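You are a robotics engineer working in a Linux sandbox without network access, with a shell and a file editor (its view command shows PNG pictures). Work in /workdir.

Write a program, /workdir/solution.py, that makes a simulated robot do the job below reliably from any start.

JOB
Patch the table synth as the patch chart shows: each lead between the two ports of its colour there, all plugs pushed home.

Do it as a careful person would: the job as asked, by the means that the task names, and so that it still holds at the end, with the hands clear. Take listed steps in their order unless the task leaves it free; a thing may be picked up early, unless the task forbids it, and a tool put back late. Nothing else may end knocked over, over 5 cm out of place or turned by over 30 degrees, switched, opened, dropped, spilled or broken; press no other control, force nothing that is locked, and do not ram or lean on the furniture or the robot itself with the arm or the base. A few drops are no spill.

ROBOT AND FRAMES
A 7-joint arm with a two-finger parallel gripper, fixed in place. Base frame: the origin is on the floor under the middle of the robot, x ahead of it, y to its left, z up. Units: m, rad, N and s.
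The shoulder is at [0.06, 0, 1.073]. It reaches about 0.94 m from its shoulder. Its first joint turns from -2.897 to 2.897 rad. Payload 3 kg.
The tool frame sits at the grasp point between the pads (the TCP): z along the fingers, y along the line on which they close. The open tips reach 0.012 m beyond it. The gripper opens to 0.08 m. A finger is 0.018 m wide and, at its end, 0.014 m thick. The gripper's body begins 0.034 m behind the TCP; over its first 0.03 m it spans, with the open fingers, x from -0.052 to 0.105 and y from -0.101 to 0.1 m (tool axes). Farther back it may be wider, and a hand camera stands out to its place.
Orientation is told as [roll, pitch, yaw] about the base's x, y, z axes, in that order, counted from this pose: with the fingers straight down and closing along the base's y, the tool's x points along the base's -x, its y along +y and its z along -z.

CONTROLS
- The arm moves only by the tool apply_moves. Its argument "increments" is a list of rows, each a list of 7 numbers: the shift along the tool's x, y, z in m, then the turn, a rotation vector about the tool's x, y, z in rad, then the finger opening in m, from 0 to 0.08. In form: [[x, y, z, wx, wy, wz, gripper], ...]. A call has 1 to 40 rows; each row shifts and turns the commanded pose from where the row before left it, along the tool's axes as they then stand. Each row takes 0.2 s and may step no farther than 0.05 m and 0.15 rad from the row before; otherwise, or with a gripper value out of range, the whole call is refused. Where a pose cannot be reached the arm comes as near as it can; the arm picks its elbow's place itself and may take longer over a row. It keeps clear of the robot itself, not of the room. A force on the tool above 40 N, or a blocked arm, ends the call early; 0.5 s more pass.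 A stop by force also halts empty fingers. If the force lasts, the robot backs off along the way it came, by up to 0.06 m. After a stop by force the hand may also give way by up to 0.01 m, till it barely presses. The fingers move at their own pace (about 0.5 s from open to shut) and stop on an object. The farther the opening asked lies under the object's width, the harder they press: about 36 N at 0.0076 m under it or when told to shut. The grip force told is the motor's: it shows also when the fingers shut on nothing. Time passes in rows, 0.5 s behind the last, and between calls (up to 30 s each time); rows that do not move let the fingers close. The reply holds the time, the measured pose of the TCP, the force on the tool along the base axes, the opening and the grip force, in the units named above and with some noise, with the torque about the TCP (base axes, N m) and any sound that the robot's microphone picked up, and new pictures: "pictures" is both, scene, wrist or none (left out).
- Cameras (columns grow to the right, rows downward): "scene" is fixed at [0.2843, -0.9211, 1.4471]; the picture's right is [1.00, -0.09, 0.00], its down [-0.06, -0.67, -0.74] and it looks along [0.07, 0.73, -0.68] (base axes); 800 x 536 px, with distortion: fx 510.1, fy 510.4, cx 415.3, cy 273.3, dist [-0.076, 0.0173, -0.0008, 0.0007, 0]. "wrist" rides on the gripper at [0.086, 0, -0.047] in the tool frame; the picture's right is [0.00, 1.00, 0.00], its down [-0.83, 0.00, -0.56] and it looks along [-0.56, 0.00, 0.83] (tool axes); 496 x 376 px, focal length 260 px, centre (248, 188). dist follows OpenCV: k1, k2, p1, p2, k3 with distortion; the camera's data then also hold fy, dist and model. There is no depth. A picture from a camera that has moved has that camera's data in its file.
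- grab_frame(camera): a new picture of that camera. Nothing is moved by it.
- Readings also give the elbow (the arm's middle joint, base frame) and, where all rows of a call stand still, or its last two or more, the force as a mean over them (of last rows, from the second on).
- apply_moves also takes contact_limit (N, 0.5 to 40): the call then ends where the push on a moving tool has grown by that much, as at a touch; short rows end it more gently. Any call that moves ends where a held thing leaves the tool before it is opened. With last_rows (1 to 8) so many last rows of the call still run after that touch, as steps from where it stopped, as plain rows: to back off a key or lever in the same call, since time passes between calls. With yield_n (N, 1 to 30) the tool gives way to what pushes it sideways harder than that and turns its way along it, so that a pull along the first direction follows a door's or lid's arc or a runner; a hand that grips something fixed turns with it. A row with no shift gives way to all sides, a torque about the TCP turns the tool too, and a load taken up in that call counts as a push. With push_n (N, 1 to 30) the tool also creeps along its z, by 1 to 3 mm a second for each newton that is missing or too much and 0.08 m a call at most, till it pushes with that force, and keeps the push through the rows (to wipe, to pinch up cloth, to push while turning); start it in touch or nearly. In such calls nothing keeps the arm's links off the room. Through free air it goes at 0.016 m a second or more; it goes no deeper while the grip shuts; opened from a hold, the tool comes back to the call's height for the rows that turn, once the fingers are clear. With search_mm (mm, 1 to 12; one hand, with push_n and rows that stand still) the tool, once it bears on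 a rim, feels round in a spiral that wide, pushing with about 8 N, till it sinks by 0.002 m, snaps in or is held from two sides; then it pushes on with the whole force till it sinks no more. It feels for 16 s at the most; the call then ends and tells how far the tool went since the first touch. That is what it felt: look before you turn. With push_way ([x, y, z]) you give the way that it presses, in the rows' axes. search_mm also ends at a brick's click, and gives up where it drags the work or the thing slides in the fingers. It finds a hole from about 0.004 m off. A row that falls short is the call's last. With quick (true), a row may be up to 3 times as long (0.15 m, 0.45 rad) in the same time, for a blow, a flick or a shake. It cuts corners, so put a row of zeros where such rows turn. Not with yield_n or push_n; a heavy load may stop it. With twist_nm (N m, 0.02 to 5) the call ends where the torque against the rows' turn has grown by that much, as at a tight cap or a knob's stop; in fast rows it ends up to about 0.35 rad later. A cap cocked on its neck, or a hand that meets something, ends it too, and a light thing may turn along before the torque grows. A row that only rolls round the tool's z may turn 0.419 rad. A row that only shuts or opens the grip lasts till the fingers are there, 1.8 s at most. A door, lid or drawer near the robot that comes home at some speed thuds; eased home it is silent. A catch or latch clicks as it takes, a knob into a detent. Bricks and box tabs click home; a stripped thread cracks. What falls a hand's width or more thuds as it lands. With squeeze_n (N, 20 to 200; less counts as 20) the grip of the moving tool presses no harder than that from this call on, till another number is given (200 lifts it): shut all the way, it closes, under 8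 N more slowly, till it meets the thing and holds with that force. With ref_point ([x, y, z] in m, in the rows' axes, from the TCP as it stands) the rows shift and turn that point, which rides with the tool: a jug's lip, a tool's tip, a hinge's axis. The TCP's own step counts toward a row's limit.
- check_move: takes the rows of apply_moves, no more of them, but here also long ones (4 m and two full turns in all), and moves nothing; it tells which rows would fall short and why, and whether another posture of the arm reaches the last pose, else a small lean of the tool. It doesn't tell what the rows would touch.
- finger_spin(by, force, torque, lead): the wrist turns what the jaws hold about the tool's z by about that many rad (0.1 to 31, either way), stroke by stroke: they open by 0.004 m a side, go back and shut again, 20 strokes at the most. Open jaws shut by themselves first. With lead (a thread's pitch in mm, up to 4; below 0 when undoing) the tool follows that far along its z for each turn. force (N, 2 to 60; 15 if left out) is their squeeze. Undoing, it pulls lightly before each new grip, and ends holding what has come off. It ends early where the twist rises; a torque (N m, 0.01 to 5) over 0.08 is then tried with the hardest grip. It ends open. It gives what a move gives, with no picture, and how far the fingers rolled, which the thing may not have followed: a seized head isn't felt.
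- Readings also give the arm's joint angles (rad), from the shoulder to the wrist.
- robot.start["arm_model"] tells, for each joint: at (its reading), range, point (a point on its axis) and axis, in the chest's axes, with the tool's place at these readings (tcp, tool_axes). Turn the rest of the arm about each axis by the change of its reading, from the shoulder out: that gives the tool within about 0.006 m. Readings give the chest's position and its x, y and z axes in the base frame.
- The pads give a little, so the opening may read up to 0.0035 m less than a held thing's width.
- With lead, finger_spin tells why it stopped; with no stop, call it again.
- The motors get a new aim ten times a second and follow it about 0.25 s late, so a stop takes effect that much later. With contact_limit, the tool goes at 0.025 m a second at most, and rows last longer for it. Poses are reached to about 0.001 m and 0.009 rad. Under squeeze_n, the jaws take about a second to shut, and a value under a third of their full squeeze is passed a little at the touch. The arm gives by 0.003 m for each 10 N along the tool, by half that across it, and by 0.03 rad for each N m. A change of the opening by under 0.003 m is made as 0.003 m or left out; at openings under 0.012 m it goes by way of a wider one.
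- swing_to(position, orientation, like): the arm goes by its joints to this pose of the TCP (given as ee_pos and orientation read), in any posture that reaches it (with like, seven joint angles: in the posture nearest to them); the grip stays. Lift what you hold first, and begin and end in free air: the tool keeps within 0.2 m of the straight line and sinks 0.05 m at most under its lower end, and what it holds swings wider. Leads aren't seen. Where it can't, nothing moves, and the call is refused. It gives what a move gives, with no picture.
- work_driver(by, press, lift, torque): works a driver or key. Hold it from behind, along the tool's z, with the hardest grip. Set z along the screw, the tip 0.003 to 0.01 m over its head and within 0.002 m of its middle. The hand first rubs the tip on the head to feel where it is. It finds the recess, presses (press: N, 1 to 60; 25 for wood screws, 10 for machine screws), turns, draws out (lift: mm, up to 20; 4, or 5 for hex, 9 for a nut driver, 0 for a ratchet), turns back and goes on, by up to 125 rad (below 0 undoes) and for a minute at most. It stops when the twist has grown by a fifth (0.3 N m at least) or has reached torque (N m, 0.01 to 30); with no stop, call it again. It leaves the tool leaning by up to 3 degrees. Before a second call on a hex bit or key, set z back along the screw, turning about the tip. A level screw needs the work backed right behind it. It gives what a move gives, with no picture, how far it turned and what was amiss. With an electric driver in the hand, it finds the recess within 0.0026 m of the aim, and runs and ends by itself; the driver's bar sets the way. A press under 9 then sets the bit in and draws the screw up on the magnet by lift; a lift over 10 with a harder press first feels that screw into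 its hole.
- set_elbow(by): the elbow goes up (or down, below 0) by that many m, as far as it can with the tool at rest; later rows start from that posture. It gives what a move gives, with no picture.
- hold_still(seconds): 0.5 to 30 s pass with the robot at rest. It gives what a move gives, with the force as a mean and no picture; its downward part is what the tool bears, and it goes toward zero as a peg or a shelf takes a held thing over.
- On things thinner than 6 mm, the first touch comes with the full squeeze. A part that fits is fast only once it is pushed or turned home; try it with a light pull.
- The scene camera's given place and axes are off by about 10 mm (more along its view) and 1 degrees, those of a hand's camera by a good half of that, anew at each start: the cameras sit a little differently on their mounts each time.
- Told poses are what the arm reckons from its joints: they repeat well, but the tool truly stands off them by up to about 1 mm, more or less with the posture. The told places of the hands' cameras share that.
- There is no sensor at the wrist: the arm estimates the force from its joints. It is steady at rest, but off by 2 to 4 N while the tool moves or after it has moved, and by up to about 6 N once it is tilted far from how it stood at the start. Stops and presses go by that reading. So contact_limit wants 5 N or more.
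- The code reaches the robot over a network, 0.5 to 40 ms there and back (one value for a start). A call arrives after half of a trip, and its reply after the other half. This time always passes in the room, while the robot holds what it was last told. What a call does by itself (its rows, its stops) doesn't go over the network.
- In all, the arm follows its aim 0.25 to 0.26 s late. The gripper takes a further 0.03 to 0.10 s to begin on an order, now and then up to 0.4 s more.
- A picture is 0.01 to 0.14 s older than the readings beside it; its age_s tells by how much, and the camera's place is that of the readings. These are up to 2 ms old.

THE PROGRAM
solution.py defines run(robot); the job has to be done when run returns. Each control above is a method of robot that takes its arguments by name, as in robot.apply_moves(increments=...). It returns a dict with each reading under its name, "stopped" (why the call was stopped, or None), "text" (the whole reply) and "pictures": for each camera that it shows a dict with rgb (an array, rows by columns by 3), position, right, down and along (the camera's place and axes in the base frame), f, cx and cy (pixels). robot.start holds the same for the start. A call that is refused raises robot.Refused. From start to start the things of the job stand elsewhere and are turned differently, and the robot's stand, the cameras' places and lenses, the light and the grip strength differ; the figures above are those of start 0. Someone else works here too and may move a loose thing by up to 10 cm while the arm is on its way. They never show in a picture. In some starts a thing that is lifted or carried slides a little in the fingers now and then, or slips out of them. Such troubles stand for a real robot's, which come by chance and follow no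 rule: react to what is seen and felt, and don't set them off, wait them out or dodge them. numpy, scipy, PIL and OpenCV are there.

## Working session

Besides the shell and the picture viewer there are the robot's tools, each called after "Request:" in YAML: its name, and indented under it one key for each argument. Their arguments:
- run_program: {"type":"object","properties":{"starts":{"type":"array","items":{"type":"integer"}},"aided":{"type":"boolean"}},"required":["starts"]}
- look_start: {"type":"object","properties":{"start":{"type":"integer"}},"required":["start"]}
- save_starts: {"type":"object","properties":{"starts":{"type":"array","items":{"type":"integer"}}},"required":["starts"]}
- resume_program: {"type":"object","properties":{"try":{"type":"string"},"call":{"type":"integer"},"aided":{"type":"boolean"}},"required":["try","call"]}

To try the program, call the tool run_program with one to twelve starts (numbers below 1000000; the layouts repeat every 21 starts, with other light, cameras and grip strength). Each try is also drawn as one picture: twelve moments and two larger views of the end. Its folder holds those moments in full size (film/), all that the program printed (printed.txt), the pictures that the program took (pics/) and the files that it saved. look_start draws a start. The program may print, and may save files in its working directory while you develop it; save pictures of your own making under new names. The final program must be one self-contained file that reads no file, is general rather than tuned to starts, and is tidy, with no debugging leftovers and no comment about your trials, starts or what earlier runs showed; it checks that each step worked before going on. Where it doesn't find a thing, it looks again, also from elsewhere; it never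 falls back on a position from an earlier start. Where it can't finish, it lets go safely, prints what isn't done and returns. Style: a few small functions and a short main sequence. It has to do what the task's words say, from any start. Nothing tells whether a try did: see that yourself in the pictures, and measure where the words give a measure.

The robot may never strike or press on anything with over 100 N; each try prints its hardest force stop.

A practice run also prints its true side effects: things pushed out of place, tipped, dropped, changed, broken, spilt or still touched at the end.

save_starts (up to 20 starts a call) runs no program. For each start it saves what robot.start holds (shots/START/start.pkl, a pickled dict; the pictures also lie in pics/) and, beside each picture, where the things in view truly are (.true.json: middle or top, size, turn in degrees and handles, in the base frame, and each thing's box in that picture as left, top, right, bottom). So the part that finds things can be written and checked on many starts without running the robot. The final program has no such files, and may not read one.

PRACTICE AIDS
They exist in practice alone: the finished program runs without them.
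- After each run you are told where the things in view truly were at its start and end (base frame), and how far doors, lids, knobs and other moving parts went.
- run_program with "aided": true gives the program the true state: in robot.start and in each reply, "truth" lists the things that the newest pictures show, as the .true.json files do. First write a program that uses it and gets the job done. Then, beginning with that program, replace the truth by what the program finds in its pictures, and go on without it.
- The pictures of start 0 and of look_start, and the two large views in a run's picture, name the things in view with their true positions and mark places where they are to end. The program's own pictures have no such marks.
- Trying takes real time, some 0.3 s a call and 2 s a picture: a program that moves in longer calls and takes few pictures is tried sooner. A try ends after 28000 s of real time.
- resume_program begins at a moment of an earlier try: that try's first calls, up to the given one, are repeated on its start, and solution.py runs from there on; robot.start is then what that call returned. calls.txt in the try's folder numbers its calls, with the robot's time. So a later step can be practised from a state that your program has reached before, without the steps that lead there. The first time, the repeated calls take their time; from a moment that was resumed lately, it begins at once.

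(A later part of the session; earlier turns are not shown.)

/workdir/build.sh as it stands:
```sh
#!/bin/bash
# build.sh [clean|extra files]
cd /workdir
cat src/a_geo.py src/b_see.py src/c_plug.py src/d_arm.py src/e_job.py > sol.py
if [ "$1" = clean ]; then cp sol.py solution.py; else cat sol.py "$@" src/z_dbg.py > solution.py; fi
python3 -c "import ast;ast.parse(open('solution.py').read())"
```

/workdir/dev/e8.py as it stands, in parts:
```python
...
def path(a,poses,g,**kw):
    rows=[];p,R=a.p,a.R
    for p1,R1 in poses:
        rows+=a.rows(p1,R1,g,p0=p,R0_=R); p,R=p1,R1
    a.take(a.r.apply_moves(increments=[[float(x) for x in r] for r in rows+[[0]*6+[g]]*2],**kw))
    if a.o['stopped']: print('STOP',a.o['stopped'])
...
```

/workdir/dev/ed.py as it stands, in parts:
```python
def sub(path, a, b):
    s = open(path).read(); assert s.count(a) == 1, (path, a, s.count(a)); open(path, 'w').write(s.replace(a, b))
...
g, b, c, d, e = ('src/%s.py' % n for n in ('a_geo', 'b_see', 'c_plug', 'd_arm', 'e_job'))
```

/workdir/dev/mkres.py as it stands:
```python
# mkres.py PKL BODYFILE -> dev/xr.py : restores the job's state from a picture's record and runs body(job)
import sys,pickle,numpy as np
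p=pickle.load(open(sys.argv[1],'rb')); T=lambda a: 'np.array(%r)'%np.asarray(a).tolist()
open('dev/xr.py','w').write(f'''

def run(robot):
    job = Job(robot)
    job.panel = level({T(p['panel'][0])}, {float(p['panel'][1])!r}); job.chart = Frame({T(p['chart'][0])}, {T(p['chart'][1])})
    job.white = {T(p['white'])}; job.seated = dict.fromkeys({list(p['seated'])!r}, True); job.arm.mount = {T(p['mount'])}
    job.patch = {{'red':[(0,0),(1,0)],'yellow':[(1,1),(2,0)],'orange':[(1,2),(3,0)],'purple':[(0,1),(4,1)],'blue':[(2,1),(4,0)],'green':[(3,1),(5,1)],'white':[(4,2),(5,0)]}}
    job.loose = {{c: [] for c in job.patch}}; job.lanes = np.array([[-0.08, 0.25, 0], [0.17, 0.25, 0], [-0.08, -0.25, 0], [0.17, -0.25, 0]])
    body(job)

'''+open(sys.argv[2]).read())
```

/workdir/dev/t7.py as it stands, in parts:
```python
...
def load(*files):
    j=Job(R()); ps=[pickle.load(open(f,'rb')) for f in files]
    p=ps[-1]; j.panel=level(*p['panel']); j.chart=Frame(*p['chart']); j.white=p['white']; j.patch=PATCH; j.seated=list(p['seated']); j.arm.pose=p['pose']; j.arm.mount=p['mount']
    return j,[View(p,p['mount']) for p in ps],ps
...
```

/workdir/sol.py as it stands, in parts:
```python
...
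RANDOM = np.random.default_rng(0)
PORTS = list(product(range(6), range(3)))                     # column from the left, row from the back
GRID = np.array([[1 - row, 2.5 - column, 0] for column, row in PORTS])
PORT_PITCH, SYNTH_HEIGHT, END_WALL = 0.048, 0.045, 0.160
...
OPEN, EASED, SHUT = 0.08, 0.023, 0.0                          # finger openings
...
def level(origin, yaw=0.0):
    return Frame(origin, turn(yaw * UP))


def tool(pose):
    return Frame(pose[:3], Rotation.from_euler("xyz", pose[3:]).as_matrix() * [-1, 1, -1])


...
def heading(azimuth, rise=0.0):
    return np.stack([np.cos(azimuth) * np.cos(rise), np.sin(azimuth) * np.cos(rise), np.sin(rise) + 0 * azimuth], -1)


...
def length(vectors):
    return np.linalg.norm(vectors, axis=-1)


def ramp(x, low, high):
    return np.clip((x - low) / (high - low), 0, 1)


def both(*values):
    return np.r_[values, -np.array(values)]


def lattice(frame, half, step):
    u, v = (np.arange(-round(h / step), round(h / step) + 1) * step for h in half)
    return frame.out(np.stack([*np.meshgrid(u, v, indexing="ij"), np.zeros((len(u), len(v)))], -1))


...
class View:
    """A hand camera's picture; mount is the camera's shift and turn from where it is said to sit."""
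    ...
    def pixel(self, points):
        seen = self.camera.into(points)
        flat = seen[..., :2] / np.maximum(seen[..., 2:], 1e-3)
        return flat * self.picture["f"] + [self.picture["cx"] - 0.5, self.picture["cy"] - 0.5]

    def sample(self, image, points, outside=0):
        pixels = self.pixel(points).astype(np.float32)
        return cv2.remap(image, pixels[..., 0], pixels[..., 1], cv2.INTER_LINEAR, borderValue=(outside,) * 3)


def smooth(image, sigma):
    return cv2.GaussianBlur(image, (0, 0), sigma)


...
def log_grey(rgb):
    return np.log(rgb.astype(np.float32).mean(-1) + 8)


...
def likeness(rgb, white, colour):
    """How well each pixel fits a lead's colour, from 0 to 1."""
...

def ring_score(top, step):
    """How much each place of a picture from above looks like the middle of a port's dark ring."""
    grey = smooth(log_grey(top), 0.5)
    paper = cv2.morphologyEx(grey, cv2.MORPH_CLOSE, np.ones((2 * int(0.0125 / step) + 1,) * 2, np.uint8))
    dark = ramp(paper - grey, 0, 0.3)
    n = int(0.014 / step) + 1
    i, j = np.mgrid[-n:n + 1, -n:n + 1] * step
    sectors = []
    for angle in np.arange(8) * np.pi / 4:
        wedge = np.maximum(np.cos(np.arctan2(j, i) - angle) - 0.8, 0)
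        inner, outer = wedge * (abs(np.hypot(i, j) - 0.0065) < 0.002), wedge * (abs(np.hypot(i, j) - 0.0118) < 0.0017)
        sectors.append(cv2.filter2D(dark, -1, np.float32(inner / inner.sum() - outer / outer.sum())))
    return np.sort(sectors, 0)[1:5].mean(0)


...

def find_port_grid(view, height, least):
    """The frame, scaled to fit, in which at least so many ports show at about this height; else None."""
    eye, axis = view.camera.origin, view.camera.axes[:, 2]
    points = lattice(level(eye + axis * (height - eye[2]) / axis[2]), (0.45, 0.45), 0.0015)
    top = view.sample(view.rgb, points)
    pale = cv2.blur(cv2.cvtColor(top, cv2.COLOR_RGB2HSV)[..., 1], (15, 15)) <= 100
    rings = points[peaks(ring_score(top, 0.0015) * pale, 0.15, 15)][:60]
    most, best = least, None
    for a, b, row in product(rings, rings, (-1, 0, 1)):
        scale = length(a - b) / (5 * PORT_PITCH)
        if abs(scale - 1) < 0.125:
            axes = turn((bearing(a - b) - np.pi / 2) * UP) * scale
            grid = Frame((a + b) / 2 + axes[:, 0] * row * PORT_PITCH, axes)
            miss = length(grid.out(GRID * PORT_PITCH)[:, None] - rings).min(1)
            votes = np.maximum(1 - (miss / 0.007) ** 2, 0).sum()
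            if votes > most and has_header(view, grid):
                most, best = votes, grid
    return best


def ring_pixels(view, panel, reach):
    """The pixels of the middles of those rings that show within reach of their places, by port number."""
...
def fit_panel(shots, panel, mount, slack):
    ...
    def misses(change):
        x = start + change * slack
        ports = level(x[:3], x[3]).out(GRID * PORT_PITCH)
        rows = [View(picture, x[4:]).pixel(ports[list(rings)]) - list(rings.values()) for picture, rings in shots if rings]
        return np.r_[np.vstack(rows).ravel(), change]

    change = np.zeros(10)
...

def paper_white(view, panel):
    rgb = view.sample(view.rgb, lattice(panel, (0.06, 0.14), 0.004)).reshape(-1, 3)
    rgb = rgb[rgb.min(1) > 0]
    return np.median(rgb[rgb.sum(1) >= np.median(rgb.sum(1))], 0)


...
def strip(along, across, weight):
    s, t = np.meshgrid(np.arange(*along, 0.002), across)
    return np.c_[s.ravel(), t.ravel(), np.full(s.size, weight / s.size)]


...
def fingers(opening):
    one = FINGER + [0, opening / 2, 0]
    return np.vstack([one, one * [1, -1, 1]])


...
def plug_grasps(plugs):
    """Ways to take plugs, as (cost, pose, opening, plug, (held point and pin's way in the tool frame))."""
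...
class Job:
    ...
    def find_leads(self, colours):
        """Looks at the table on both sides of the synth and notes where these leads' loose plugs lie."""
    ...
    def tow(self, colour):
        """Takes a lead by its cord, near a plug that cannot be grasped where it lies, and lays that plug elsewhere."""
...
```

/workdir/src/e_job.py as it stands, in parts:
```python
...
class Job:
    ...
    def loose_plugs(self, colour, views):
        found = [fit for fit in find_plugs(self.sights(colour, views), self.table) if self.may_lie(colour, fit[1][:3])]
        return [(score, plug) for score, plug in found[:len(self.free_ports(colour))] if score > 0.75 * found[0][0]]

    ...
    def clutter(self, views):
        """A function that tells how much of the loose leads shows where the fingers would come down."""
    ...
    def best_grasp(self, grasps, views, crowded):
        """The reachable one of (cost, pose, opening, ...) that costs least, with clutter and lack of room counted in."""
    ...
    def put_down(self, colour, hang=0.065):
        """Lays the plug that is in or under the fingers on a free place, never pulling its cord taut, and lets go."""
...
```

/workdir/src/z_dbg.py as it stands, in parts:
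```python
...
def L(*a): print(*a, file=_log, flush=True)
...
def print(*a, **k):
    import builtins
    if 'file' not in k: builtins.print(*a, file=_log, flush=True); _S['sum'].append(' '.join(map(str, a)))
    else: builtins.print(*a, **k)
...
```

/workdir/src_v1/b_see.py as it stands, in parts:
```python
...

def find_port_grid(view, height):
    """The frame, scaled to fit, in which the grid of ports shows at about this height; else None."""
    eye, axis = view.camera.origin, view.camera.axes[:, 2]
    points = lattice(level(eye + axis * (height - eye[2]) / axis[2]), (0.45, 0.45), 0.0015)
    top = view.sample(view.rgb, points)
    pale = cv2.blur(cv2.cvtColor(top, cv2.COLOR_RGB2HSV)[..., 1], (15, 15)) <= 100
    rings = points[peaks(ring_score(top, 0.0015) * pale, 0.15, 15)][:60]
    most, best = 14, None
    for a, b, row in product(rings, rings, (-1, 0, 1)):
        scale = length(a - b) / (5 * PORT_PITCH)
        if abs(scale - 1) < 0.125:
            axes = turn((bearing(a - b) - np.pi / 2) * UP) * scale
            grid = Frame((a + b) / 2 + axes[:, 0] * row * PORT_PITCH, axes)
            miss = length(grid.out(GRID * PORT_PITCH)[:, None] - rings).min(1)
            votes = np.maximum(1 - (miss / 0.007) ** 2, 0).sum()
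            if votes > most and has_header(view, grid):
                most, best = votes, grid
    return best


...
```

View /workdir/v/a.png

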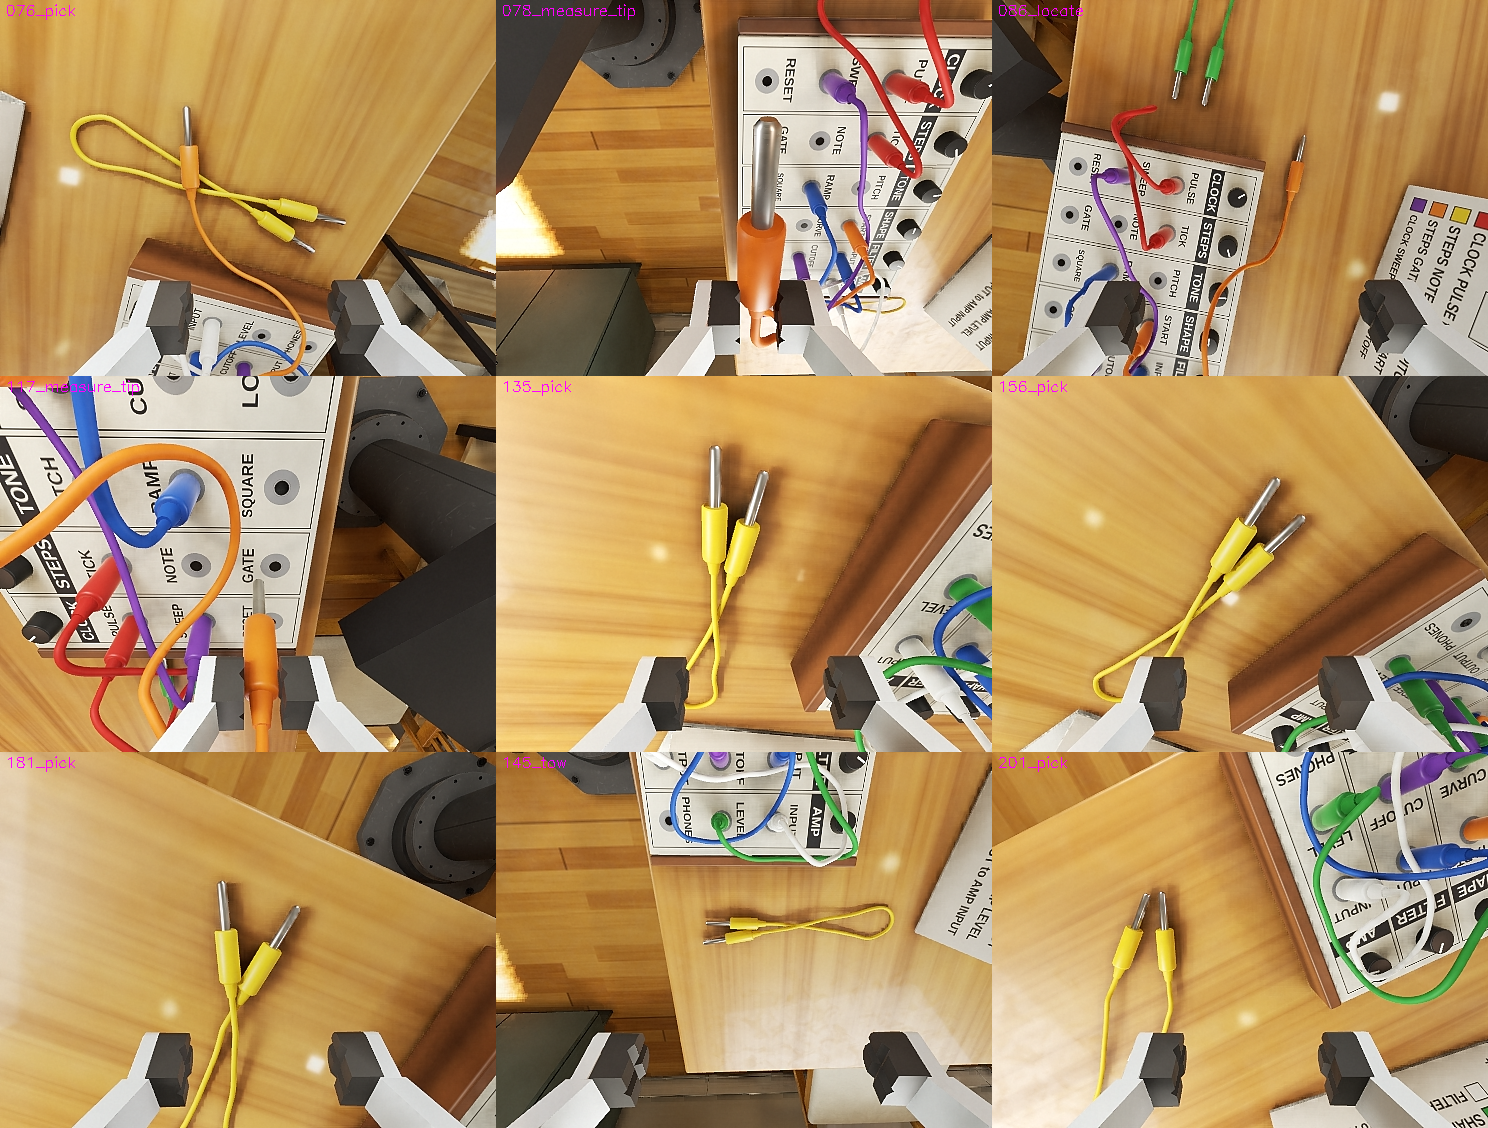

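```bash
cd /workdir && cp -r src src_v6 && cat > dev/t30.py <<'E'
import sys; sys.path.insert(0,'dev')
from t7 import *
R='runs/032_start79/'
out=[]
for a,b in (('134','135'),('155','156'),('180','181')):
    j,V,ps=load(*[glob.glob(R+x+'*.pkl')[0] for x in (a,b)])
    f=j.loose_plugs('yellow',V); print(f)
    pose,op,plug,held=j.best_grasp(plug_grasps([p for _,p in f]),V,0.087)
    print(pose,op,j.clutter(V)(pose,op), j.white)
    row=[]
    for v in V:
        im=v.rgb.copy(); 
        tips = np.array(list(product(np.linspace(-0.009, 0.009, 7), both(*op / 2 + np.linspace(0.001, 0.015, 7)), [0.005])))
        for p in v.pixel(tool(pose).out(tips)): cv2.circle(im,(int(p[0]),int(p[1])),1,(0,0,255),-1)
        l=likeness(v.rgb,j.white,'yellow'); row+= [im[:,100:400], np.uint8(np.dstack([l]*3)*255)[:,100:400]]
    out.append(np.hstack(row))
    print([ (v.sample(v.rgb,(plug[:3]+np.linspace(-.007,.007,5)[:,None]*heading(plug[3]+1.57))[None])[0]).tolist() for v in V[:1]])
cv2.imwrite('v/a.png',np.vstack(out)[...,::-1])
E
python3 dev/t30.py
```

```text
[(0.6252580009528055, array([ 0.596, -0.003,  0.738,  3.918,  0.   ])), (0.5794236855720967, array([ 0.601, -0.015,  0.738,  3.986,  0.   ]))]
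[ 0.601 -0.001  0.747  0.1    0.     1.027] 0.0275 0.06055575 [244. 241. 230.]
[[[122, 83, 3], [200, 167, 35], [226, 205, 45], [242, 232, 161], [203, 190, 80]]]
[(0.6478341438221766, array([ 0.595, -0.002,  0.738,  3.89 ,  0.   ])), (0.5713128292591668, array([ 0.6  , -0.014,  0.738,  3.931,  0.   ]))]
[ 0.6   -0.01   0.747  0.1    0.     1.04 ] 0.0275 0.05963818 [244. 241. 230.]
[[[244, 228, 89], [26, 6, 0], [215, 181, 44], [233, 208, 43], [243, 227, 84]]]
[(0.6654435567609595, array([ 0.621, -0.053,  0.736,  3.782,  0.   ])), (0.637596869282603, array([ 0.635, -0.068,  0.736,  4.411,  0.   ]))]
[ 0.627 -0.052  0.745  0.     0.35   1.141] 0.032 0.0056418083 [208. 202. 188.]
[[[168, 129, 50], [204, 176, 37], [222, 205, 48], [236, 227, 146], [190, 173, 68]]]
```

View /workdir/v/a.png

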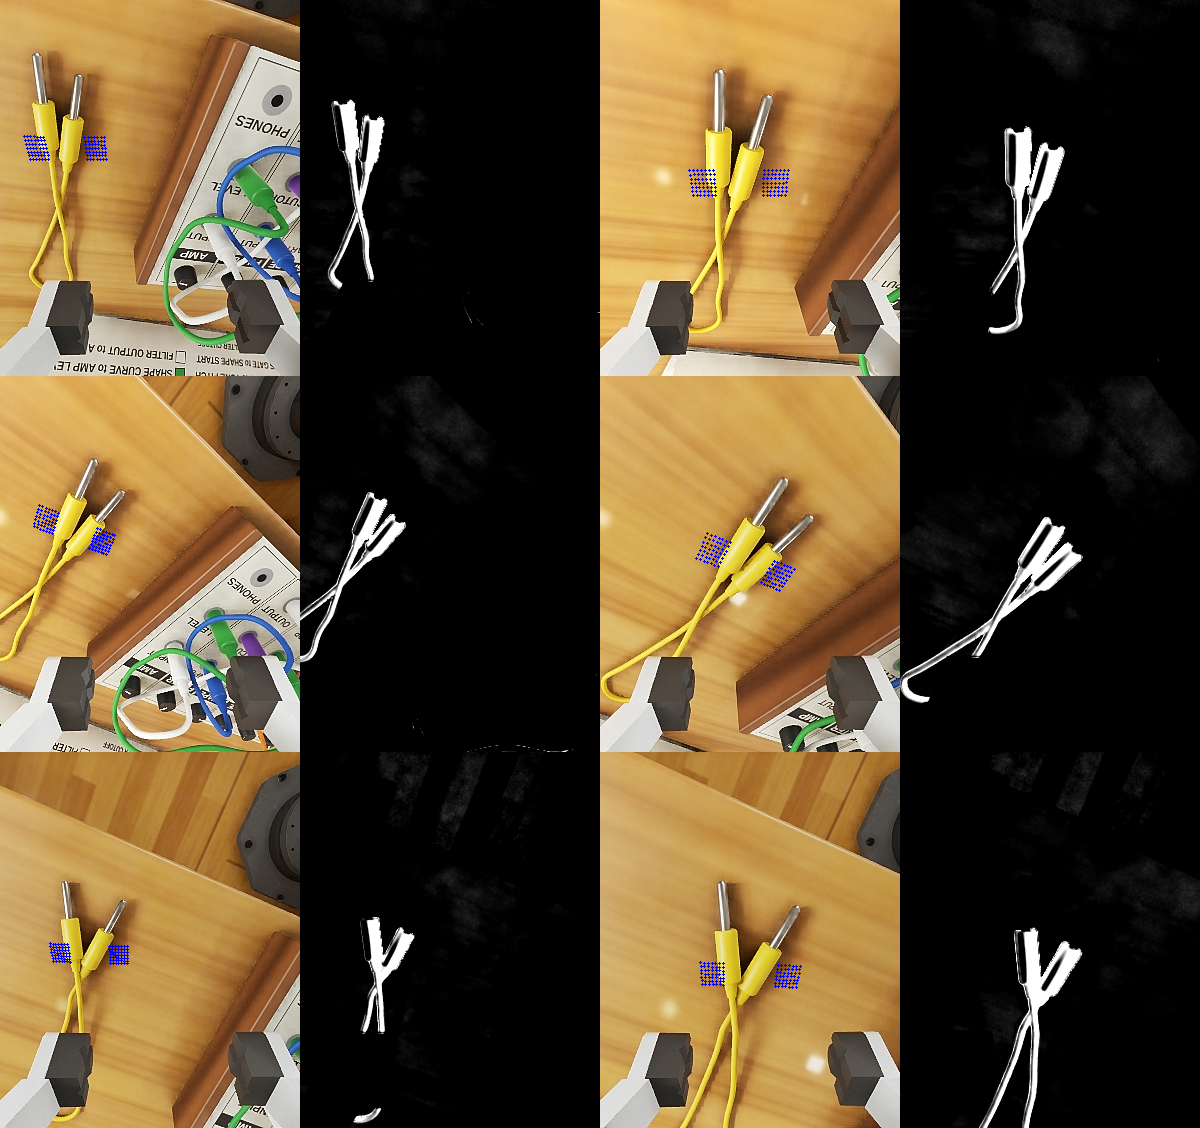

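```bash
cd /workdir && cat > dev/t31.py <<'E'
import glob,re,collections,numpy as np
S=collections.defaultdict(list)
for f in sorted(glob.glob('runs/02[4-9]*/log.txt')+glob.glob('runs/03*/log.txt')):
    col=None;tag=None
    for l in open(f):
        if l.startswith('  pic'): tag=l.split('_',1)[1].strip()
        m=re.match(r'> loose_plugs \[(\w+)',l)
        if m: col=m[1]
        m=re.match(r'< loose_plugs \[\[([\d.]+)',l)
        if m and tag=='pick': S[col].append((float(m[1]),f.split('/')[1]))
for c,v in S.items(): print(c,len(v),np.median([a for a,_ in v]),sorted(v)[:5])
E
python3 dev/t31.py; ls runs/0[23]*/*tow.pkl | awk 'NR%3==1' | tr '\n' ' '
```

```text
red 50 0.95875 [(0.9388, '025_start44'), (0.939, '027_start60'), (0.9421, '032_start63'), (0.9424, '025_start50'), (0.944, '032_start46')]
blue 57 0.9112 [(0.8264, '027_start60'), (0.8266, '024_start66'), (0.8301, '024_start66'), (0.8483, '025_start53'), (0.855, '032_start79')]
orange 60 0.8782 [(0.5444, '032_start79'), (0.6007, '025_start53'), (0.678, '025_start53'), (0.794, '027_start60'), (0.7972, '024_start66')]
green 55 0.9462 [(0.8448, '032_start47'), (0.8567, '027_start59'), (0.8813, '024_start66'), (0.8878, '032_start47'), (0.8962, '024_start133')]
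white 55 0.8787 [(0.7069, '024_start66'), (0.7309, '024_start66'), (0.7341, '024_start66'), (0.7817, '024_start133'), (0.7872, '024_start66')]
purple 55 0.943 [(0.5984, '024_start88'), (0.7812, '024_start88'), (0.8007, '027_start58'), (0.811, '032_start79'), (0.8724, '024_start133')]
yellow 63 0.899 [(0.6262, '032_start79'), (0.6479, '032_start79'), (0.666, '032_start79'), (0.7558, '027_start57'), (0.7829, '027_start62')]
runs/023_start10/029_tow.pkl runs/023_start5/016_tow.pkl runs/023_start9/027_tow.pkl runs/024_start133/046_tow.pkl runs/024_start133/056_tow.pkl runs/024_start133/067_tow.pkl runs/024_start133/074_tow.pkl runs/024_start133/081_tow.pkl runs/024_start133/088_tow.pkl runs/024_start133/095_tow.pkl runs/024_start133/167_tow.pkl runs/024_start66/058_tow.pkl runs/024_start66/074_tow.pkl runs/024_start66/081_tow.pkl runs/024_start66/097_tow.pkl runs/024_start66/109_tow.pkl runs/024_start66/120_tow.pkl runs/024_start66/173_tow.pkl runs/024_start66/214_tow.pkl runs/024_start66/395_tow.pkl runs/025_start44/065_tow.pkl runs/025_start48/019_tow.pkl runs/025_start48/035_tow.pkl runs/025_start48/044_tow.pkl runs/025_start48/074_tow.pkl runs/025_start53/091_tow.pkl runs/027_start58/050_tow.pkl runs/027_start58/140_tow.pkl runs/027_start58/163_tow.pkl runs/027_start58/182_tow.pkl runs/027_start58/201_tow.pkl runs/027_start59/092_tow.pkl runs/027_start59/127_tow.pkl runs/027_start61/106_tow.pkl runs/032_start45/125_tow.pkl runs/032_start47/078_tow.pkl runs/032_start47/156_tow.pkl runs/032_start79/101_tow.pkl runs/032_start79/143_tow.pkl runs/032_start79/168_tow.pkl runs/032_start79/189_tow.pkl 
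```

```bash
cd /workdir && cat > dev/t32.py <<'E'
import sys,re; sys.path.insert(0,'dev')
from t7 import *
import sol
out=[]
for f in sys.argv[1:]:
    d,n=f.rsplit('/',1); n=int(n[:3])
    j,V,ps=load(*[glob.glob(f'{d}/{k:03d}*.pkl')[0] for k in (n,n+1,n+2)]); c=ps[0]['colour']
    j2,V2,_=load(*[glob.glob(f'{d}/{k:03d}*.pkl')[0] for k in range(n-4,n)])
    it=iter([V2[:2],V2[2:],V]); j.survey=lambda *a: next(it)
    j.find_leads(list(filter(j.free_ports,j.patch)))
    got={}
    def take(pose,sink): got['pose']=pose; raise Trouble
    j.take=take
    fc=sol.find_cord
    def f2(*a): got['p']=fc(*a); return got['p']
    sol.find_cord=f2
    try: j.tow(c)
    except Trouble as e: pass
    sol.find_cord=fc
    v=V[2]; im=cv2.resize(v.rgb,None,fx=2,fy=2)
    for p in got['p']:
        q=v.pixel(p[:3])*2; cv2.circle(im,(int(q[0]),int(q[1])),2,(255,0,255),-1)
    mid=j.loose[c][0][:3] if j.loose[c] else j.panel.origin
    if 'pose' in got:
        for q in v.pixel(tool(got['pose']).out(fingers(0.014)[fingers(0.014)[:,2]>0.01]))*2: cv2.circle(im,(int(q[0]),int(q[1])),2,(0,255,255),-1)
        mid=got['pose'][:3]
    q=np.clip(v.pixel(mid)*2,200,[792,552]).astype(int); im=im[q[1]-200:q[1]+200,q[0]-200:q[0]+200].copy()
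    cv2.putText(im,f[5:22]+' '+c,(5,15),0,0.5,(255,255,255)); out.append(im)
while len(out)%4: out.append(out[0]*0)
cv2.imwrite('v/a.png',np.vstack([np.hstack(out[i:i+4]) for i in range(0,len(out),4)])[...,::-1])
E
time python3 dev/t32.py runs/025_start53/091 runs/027_start58/050 runs/027_start59/092 runs/027_start59/127 runs/027_start61/106 runs/032_start45/125 runs/032_start47/078 runs/032_start47/156 runs/032_start79/101 runs/032_start79/143 runs/032_start79/168 runs/032_start79/189
```

```text
real	1m23.601s
user	1m20.909s
sys	0m1.900s
```

View /workdir/v/a.png

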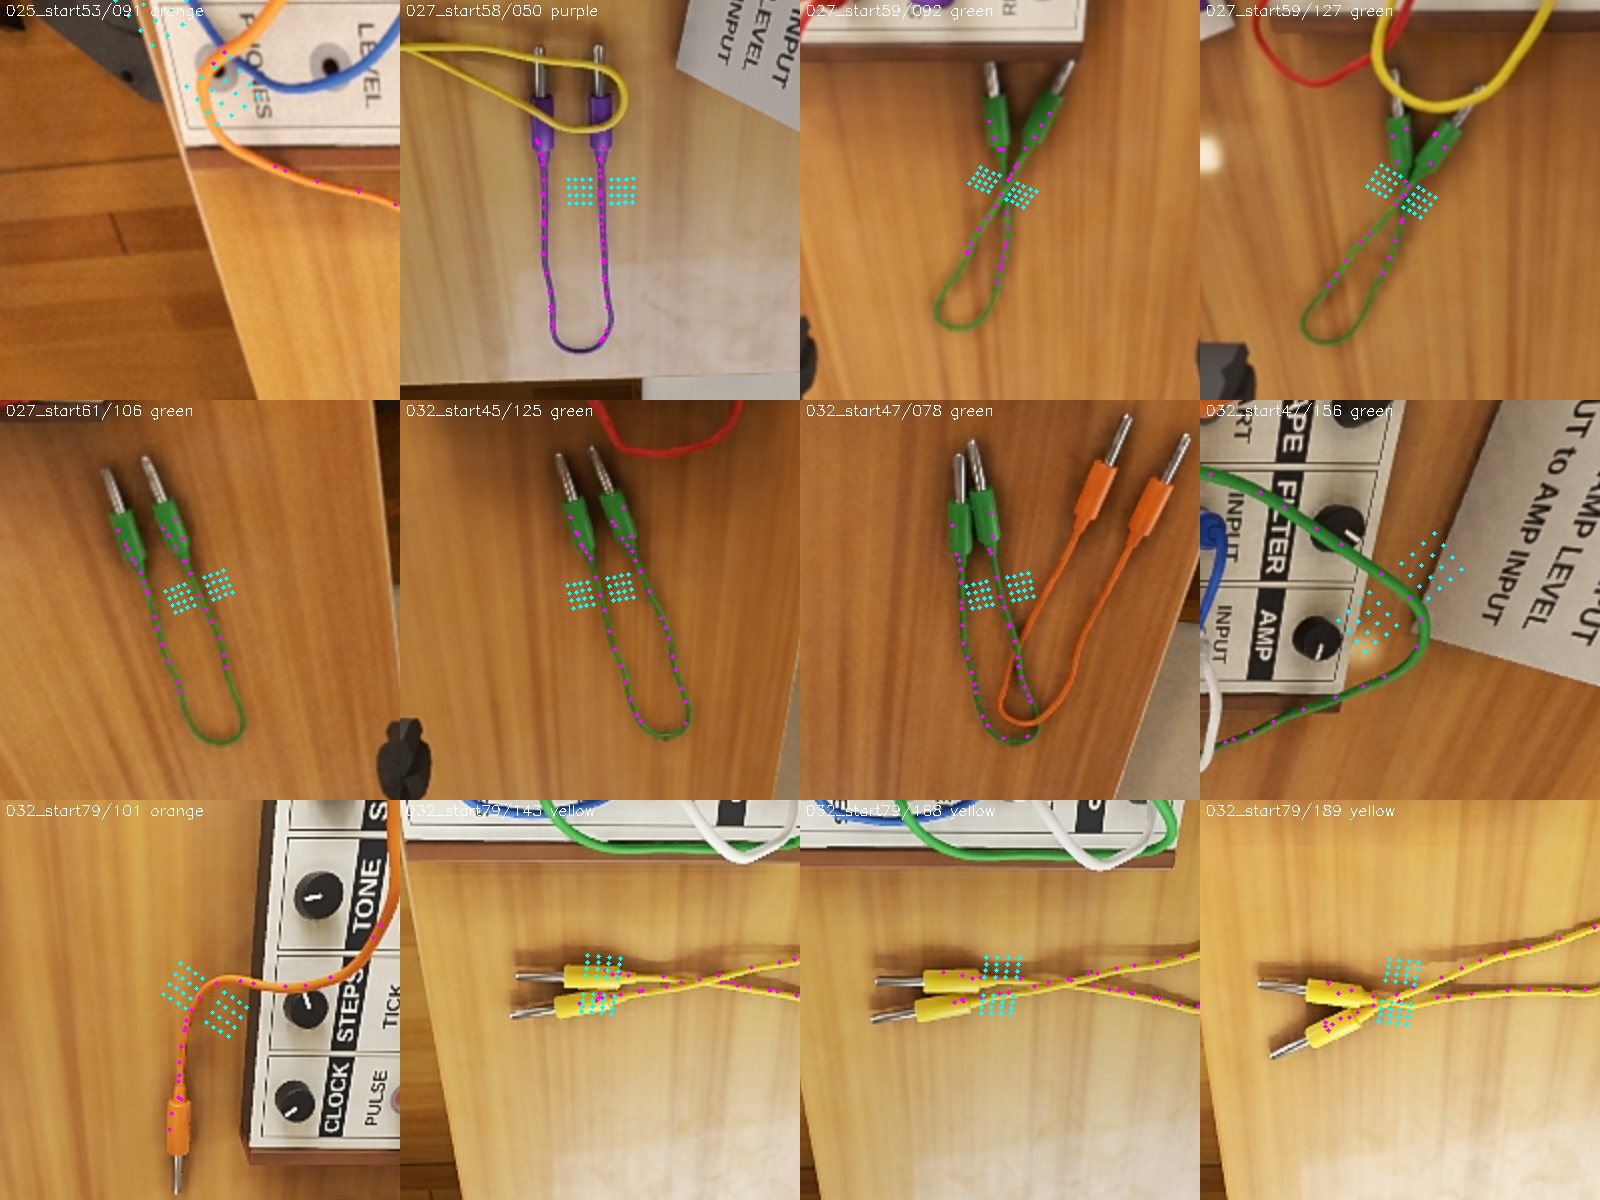

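```bash
cd /workdir && cat dev/ed.py && cat > /tmp/e1.py <<'E'
import sys; sys.path.insert(0,'dev'); from ed import *
sub(b,'''def ring_score(top, step):
    """How much each place of a picture from above looks like the middle of a port's dark ring."""
    grey = smooth(log_grey(top), 0.5)
    paper = cv2.morphologyEx(grey, cv2.MORPH_CLOSE, np.ones((2 * int(0.0125 / step) + 1,) * 2, np.uint8))
    dark = ramp(paper - grey, 0, 0.3)
    n = int(0.014 / step) + 1
''','''def darkness(top, step):
    """How much darker than its surroundings each place of a picture from above is, from 0 to 1."""
    grey = smooth(log_grey(top), 0.5)
    paper = cv2.morphologyEx(grey, cv2.MORPH_CLOSE, np.ones((2 * int(0.0125 / step) + 1,) * 2, np.uint8))
    return ramp(paper - grey, 0, 0.3)


def ring_score(top, step):
    """How much each place of a picture from above looks like the middle of a port's dark ring."""
    dark, n = darkness(top, step), int(0.014 / step) + 1
''')
sub(b,'''def find_port_grid(view, height, least):
    """The frame, scaled to fit, in which at least so many ports show at about this height; else None."""''','''def find_port_grid(view, height):
    """The frame, scaled to fit, in which most of the ports show at about this height; else None."""''')
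sub(b,"    most, best = least, None\n","    most, best = 0.75 * len(PORTS), None\n")
sub(b,"        return np.r_[np.vstack(rows).ravel(), change]\n","        return np.concatenate([*rows, change], axis=None)\n")
sub(b,'''def paper_white(view, panel):''','''def panel_print(view, panel, margin=0.0):
    top = view.sample(view.rgb, lattice(panel, (0.1 + margin, 0.146 + margin), 0.002))
    dark = darkness(top, 0.002)
    return smooth(dark, 1) - smooth(dark, 4)


def find_print(view, panel, face):
    """What share of the panel's printed face shows where that fits best near this frame, and the frame there."""
    fits = []
    for yaw in panel.yaw + np.arange(-50, 51) * 0.01:
        frame = level(panel.origin, yaw)
        match = cv2.matchTemplate(panel_print(view, frame, 0.12), face, cv2.TM_CCORR) / (face ** 2).sum()
        fits.append((match.max(), level(lattice(frame, (0.12, 0.12), 0.002).reshape(-1, 3)[match.argmax()], yaw)))
    return max(fits, key=lambda fit: fit[0])


def paper_white(view, panel):''')
E
python3 /tmp/e1.py && ./build.sh && cat > dev/t33.py <<'E'
import sys,re,os; sys.path.insert(0,'dev')
from t7 import *
from multiprocessing import Pool
def one(d):
    cv2.setNumThreads(1)
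    fs=sorted(glob.glob(d+'/*.pkl')); k=[i for i,f in enumerate(fs) if 'read_chart' in f][0]
    p=pickle.load(open(fs[k],'rb')); panel=level(*p['panel']); v=View(pickle.load(open(fs[k-1],'rb')),p['mount'])
    face=panel_print(v,panel); face[:17]=0
    cv2.imwrite('/tmp/face_'+d[5:]+'.png',np.uint8(np.clip(128-face*200,0,255)))
    res={'m':[], 'r':[]}
    for i,f in enumerate(fs):
        kind='m' if 'measure_tip' in f and 'measure_tip' not in fs[i-1] else 'r' if 'recover' in f else None
        if kind:
            q=pickle.load(open(f,'rb')); pn=level(*q['panel']); fit,g=find_print(View(q,p['mount']),level([*pn.origin[:2],panel.origin[2]],pn.yaw),face)
            res[kind].append((round(float(fit),2),int(round(1000*length((g.origin-pn.origin)[:2]))),round(float(g.yaw-pn.yaw),2),f[len(d)+1:][:3]))
    return d,sorted(res['m'])[:2],[r for r in res['m'] if r[1]>2 or abs(r[2])>0.01],'R',sorted(res['r'])[:1],[r for r in res['r'] if r[1]>2 or r[2]]
t=time.time()
for r in Pool(4).map(one,sorted(glob.glob('runs/032*')+glob.glob('runs/027*')+glob.glob('runs/025*'))): print(*r)
print(time.time()-t)
ims=[cv2.imread(f) for f in sorted(glob.glob('/tmp/face_*'))][:20]
cv2.imwrite('v/a.png',cv2.resize(np.vstack([np.hstack(ims[i:i+5]) for i in range(0,20,5)]),None,fx=2,fy=2))
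E
nproc; python3 dev/t33.py
```

```text
def sub(path, a, b):
    s = open(path).read(); assert s.count(a) == 1, (path, a, s.count(a)); open(path, 'w').write(s.replace(a, b))
def between(path, a, b, new):
    s = open(path).read(); i = s.index(a); j = s.index(b, i) if b else len(s); open(path, 'w').write(s[:i] + new + s[j:])
g, b, c, d, e = ('src/%s.py' % n for n in ('a_geo', 'b_see', 'c_plug', 'd_arm', 'e_job'))
2
runs/025_start44 [(0.27, 0, 0.0, '135'), (0.3, 2, 0.01, '079')] [(0.61, 54, -0.05, '050'), (0.48, 98, 0.0, '086')] R [] []
runs/025_start48 [(0.23, 44, 0.0, '154'), (0.24, 2, -0.02, '140')] [(0.24, 2, -0.02, '140'), (0.23, 44, 0.0, '154')] R [] []
runs/025_start50 [(0.24, 2, 0.0, '092'), (0.37, 2, 0.01, '064')] [(0.4, 3, 0.01, '022'), (0.48, 3, 0.01, '057'), (0.54, 3, -0.01, '071'), (0.58, 3, 0.01, '078')] R [] []
runs/025_start53 [(0.32, 94, 0.0, '105'), (0.45, 0, 0.01, '030')] [(0.61, 48, 0.0, '023'), (0.32, 94, 0.0, '105')] R [] []
runs/027_start54 [(0.29, 2, 0.01, '092'), (0.3, 0, -0.01, '036')] [] R [] []
runs/027_start55 [(0.34, 0, 0.0, '050'), (0.42, 0, 0.0, '022')] [] R [] []
runs/027_start57 [(0.3, 0, 0.0, '074'), (0.32, 0, -0.01, '113')] [] R [(0.68, 0, 0.0, '088')] []
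runs/027_start58 [(0.31, 0, 0.01, '092'), (0.32, 0, 0.0, '036')] [] R [(0.65, 0, 0.0, '143')] [(0.65, 0, 0.01, '185'), (0.66, 0, 0.01, '194')]
runs/027_start59 [(0.25, 0, 0.0, '148'), (0.37, 0, 0.0, '036')] [(0.59, 96, 0.0, '022')] R [(0.62, 0, 0.0, '130')] []
runs/027_start60 [(0.3, 0, -0.01, '078'), (0.39, 0, -0.0, '064')] [(0.63, 48, 0.0, '022'), (0.58, 3, 0.01, '071'), (0.61, 6, 0.0, '085')] R [] []
runs/027_start61 [(0.32, 0, 0.0, '127'), (0.38, 0, 0.0, '078')] [] R [(0.65, 0, 0.0, '099')] []
runs/027_start62 [(0.34, 0, 0.0, '071'), (0.35, 0, 0.0, '064')] [] R [] []
runs/032_start45 [(0.26, 0, 0.0, '146'), (0.35, 0, 0.0, '061')] [] R [(0.65, 0, 0.0, '118')] []
runs/032_start46 [(0.4, 0, 0.0, '064'), (0.44, 0, 0.0, '022')] [(0.66, 48, 0.0, '036'), (0.48, 48, 0.0, '085')] R [(0.65, 0, 0.0, '107')] []
runs/032_start47 [(0.4, 0, 0.0, '036'), (0.41, 0, 0.01, '131')] [] R [(0.15, 86, -0.22, '170')] [(0.64, 0, 0.01, '159'), (0.15, 86, -0.22, '170')]
runs/032_start49 [(0.26, 2, 0.01, '106'), (0.28, 2, 0.0, '071')] [(0.32, 2, 0.02, '092')] R [] []
runs/032_start52 [(0.29, 0, 0.0, '064'), (0.33, 0, 0.0, '092')] [] R [] []
runs/032_start56 [(0.3, 0, 0.01, '092'), (0.31, 2, 0.0, '050')] [(0.62, 50, 0.0, '036')] R [] []
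runs/032_start63 [(0.26, 3, 0.02, '092'), (0.35, 2, 0.0, '064')] [(0.26, 3, 0.02, '092')] R [] []
runs/032_start79 [(0.29, 0, -0.01, '122'), (0.37, 2, 0.0, '036')] [] R [(0.68, 0, 0.01, '171')] [(0.68, 0, 0.01, '171'), (0.7, 0, 0.01, '182')]
217.70815634727478
```

View /workdir/v/a.png

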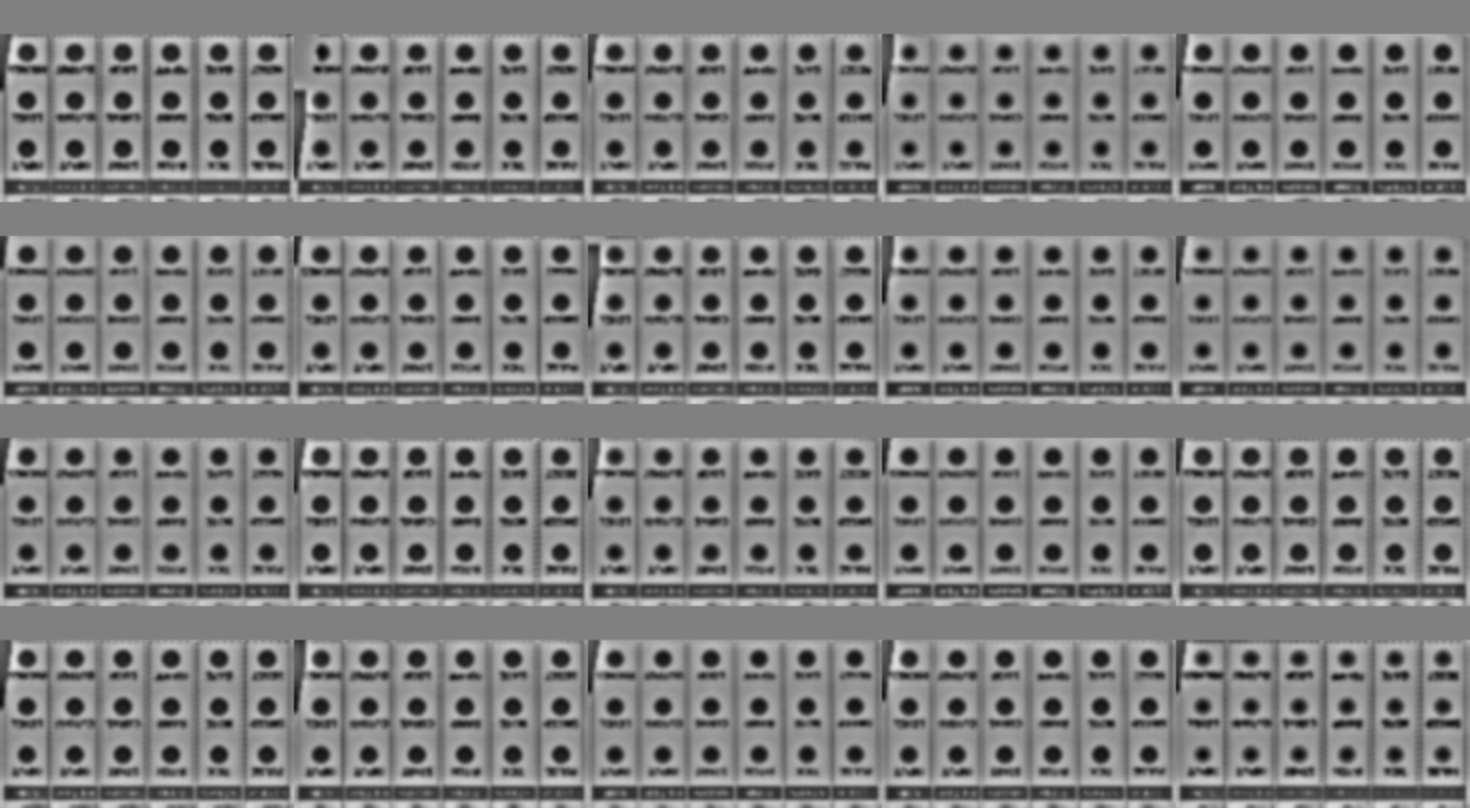

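```bash
cd /workdir && cat > dev/t34.py <<'E'
import sys,re,os,collections; sys.path.insert(0,'dev')
from t7 import *
from multiprocessing import Pool
def one(d):
    cv2.setNumThreads(1)
    fs=sorted(glob.glob(d+'/*.pkl')); k=[i for i,f in enumerate(fs) if 'read_chart' in f][0]
    p=pickle.load(open(fs[k],'rb')); panel=level(*p['panel']); v=View(pickle.load(open(fs[k-2],'rb')),p['mount'])
    face=panel_print(v,panel)
    cv2.imwrite('/tmp/face_'+d[5:]+'.png',np.uint8(np.clip(128-face*200,0,255)))
    m=[];r=[]
    for i,f in enumerate(fs):
        if 'measure_tip' in f and 'measure_tip' not in fs[i-1]:
            q=pickle.load(open(f,'rb')); pn=level(*q['panel']); view=View(q,p['mount'])
            rings = ring_pixels(view, pn, 0.005)
            free = [number for number, port in enumerate(PORTS) if port not in q['seated']]
            in_view = (abs(view.pixel(pn.out(GRID[free] * PORT_PITCH)) - [248, 138]) < [236, 126]).all(1)
            m.append((len(rings.keys()&free),int(in_view.sum())))
        if 'recover' in f or 'check_ports' in f:
            q=pickle.load(open(f,'rb')); pn=level(*q['panel']); o=RANDOM.uniform(-.08,.08,2)
            fit,g=find_print(View(q,p['mount']),level([*pn.origin[:2]+o,panel.origin[2]],pn.yaw+RANDOM.uniform(-.4,.4)),face)
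            r.append((round(float(fit),2),round(float(1000*length((g.origin-pn.origin)[:2])),1),round(float(g.yaw-pn.yaw),3)))
    return d,sorted(m,key=lambda a:a[0]-.5*a[1])[:4],'R',min(r)[0] if r else 0,max([x[1] for x in r]+[0]),max([abs(x[2]) for x in r]+[0])
for r in Pool(2).map(one,sorted(glob.glob('runs/032*')+glob.glob('runs/027*')+glob.glob('runs/025*'))): print(*r)
ims=[cv2.imread(f) for f in sorted(glob.glob('/tmp/face_*'))][:20]
cv2.imwrite('v/a.png',np.vstack([np.hstack(ims[i:i+5]) for i in range(0,20,5)]))
E
python3 dev/t34.py
```

```text
runs/025_start44 [(0, 12), (4, 6), (2, 2), (4, 5)] R 0 0 0
runs/025_start48 [(2, 2), (2, 2), (3, 3), (4, 5)] R 0 0 0
runs/025_start50 [(2, 2), (4, 4), (4, 4), (6, 6)] R 0 0 0
runs/025_start53 [(4, 8), (4, 6), (5, 6), (5, 5)] R 0 0 0
runs/027_start54 [(4, 6), (2, 2), (3, 4), (4, 4)] R 0.66 1.0 0.003
runs/027_start55 [(3, 4), (3, 3), (5, 7), (4, 4)] R 0.61 1.4 0.005
runs/027_start57 [(2, 3), (2, 2), (4, 5), (5, 6)] R 0.59 1.5 0.008
runs/027_start58 [(3, 4), (3, 3), (7, 10), (4, 4)] R 0.59 1.6 0.007
runs/027_start59 [(2, 2), (4, 5), (4, 4), (4, 4)] R 0.62 1.7 0.009
runs/027_start60 [(1, 2), (2, 4), (4, 4), (4, 4)] R 0.62 1.2 0.006
runs/027_start61 [(2, 2), (4, 4), (7, 9), (5, 5)] R 0.6 1.8 0.007
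runs/027_start62 [(4, 4), (4, 4), (5, 4), (6, 6)] R 0.55 1.3 0.009
runs/032_start45 [(2, 2), (4, 5), (4, 5), (4, 4)] R 0.64 2.0 0.01
runs/032_start46 [(4, 4), (6, 7), (5, 5), (7, 6)] R 0.67 0.3 0.001
runs/032_start47 [(4, 5), (4, 4), (5, 6), (7, 9)] R 0.15 104.1 0.217
runs/032_start49 [(2, 2), (2, 2), (3, 3), (4, 5)] R 0.62 0.9 0.001
runs/032_start52 [(2, 4), (2, 3), (3, 3), (4, 4)] R 0.58 1.6 0.004
runs/032_start56 [(2, 3), (3, 3), (6, 9), (4, 4)] R 0.59 1.3 0.004
runs/032_start63 [(1, 2), (3, 4), (4, 4), (5, 6)] R 0.61 0.9 0.003
runs/032_start79 [(4, 7), (5, 7), (3, 3), (7, 10)] R 0.6 1.9 0.01
```

View /workdir/v/a.png

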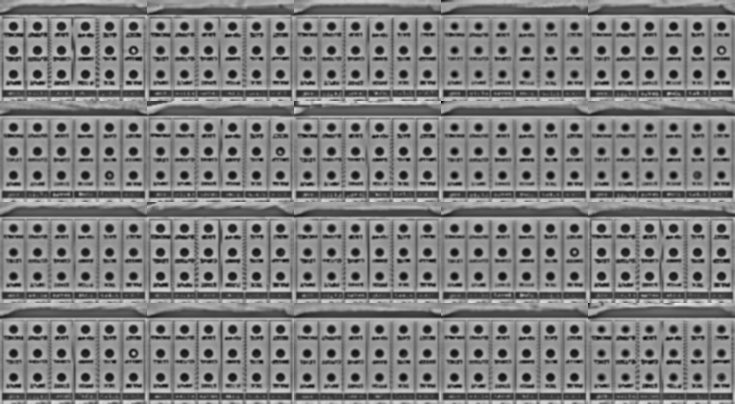

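```bash
cd /workdir && cat > dev/b4.py <<'E'
def snap(job, name):
    for cam in ('scene', 'wrist'):
        cv2.imwrite(f'x_{name}_{cam}.png', np.asarray(job.arm.robot.r.grab_frame(camera=cam)['pictures'][cam]['rgb'])[..., ::-1])
    L('snap', name, job.arm.pose, job.arm.reading['force'], job.arm.reading['moment'], job.arm.reading['gripper_width'])
def body(job):
    arm = job.arm; arm.opening = SHUT; _S['colour'] = 'green'
    snap(job, 'a')
    job.landing = lambda *a: (0, (3, 1), np.array([0.4635, 0.1621, 0.7276]))
    carry = arm.carry; n = [0]
    def c2(*a, **k):
        r = carry(*a, **k); n[0] += 1; snap(job, f'b{n[0]}'); return r
    arm.carry = c2
    job.put_down('green')
    snap(job, 'c')
E
python3 dev/mkres.py runs/032_start47/169_pick.pkl dev/b4.py && ./build.sh dev/xr.py
```

```text
(no output)
```

Request:
resume_program:
  try: "032_start47"
  call: 809
  aided: true

```text
start 47: the program ran to its end; ended at 1637 s after 25 calls; force stops 0; side effects: synth white lead is still touched; picture: runs/033_start47/film.png
truly, at the start (base frame, m): red lead middle [0.052, 0.727, 0.734]; red plug middle [0.111, 0.62, 0.737], turned 162.0 degrees; red plug middle [0.135, 0.639, 0.737], turned -86.0 degrees; yellow lead middle [0.483, 0.042, 0.733]; yellow plug middle [0.386, 0.118, 0.737], turned -145.0 degrees; yellow plug middle [0.413, 0.143, 0.737], turned 92.0 degrees; orange lead middle [-0.035, 0.592, 0.734]; orange plug middle [0.019, 0.481, 0.737], turned 35.0 degrees; orange plug middle [0.048, 0.502, 0.737], turned 36.0 degrees; purple lead middle [0.62, 0.193, 0.734]; purple plug middle [0.54, 0.29, 0.737], turned -145.0 degrees; purple plug middle [0.57, 0.302, 0.737], turned -147.0 degrees; blue lead middle [0.087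, 0.734, 0.734]; blue plug middle [0.191, 0.667, 0.737], turned -117.0 degrees; blue plug middle [0.204, 0.7, 0.737], turned -114.0 degrees; green lead middle [-0.025, 0.634, 0.734]
truly, at the end (base frame, m): red lead middle [0.262, 0.46, 0.804]; red plug middle [0.286, 0.477, 0.782], turned -87.0 degrees; red plug middle [0.326, 0.451, 0.781], turned 145.0 degrees; yellow lead middle [0.282, 0.459, 0.817]; yellow plug middle [0.367, 0.425, 0.781], turned -154.0 degrees; yellow plug middle [0.3, 0.41, 0.782], turned 146.0 degrees; orange lead middle [0.374, 0.337, 0.825]; orange plug middle [0.407, 0.399, 0.781], turned 153.0 degrees; orange plug middle [0.275, 0.37, 0.781], turned 178.0 degrees; purple lead middle [0.333, 0.345, 0.8]; purple plug middle [0.26, 0.436, 0.781], turned -2.0 degrees; purple plug middle [0.422, 0.333, 0.781], turned -32.0 degrees; blue lead middle [0.438, 0.34, 0.809]; blue plug middle [0.448, 0.374, 0.782], turned 143.0 degrees; blue plug middle [0.341, 0.385, 0.781], turned -169.0 degrees; green lead middle [0.486, 0.327, 0.807]
```

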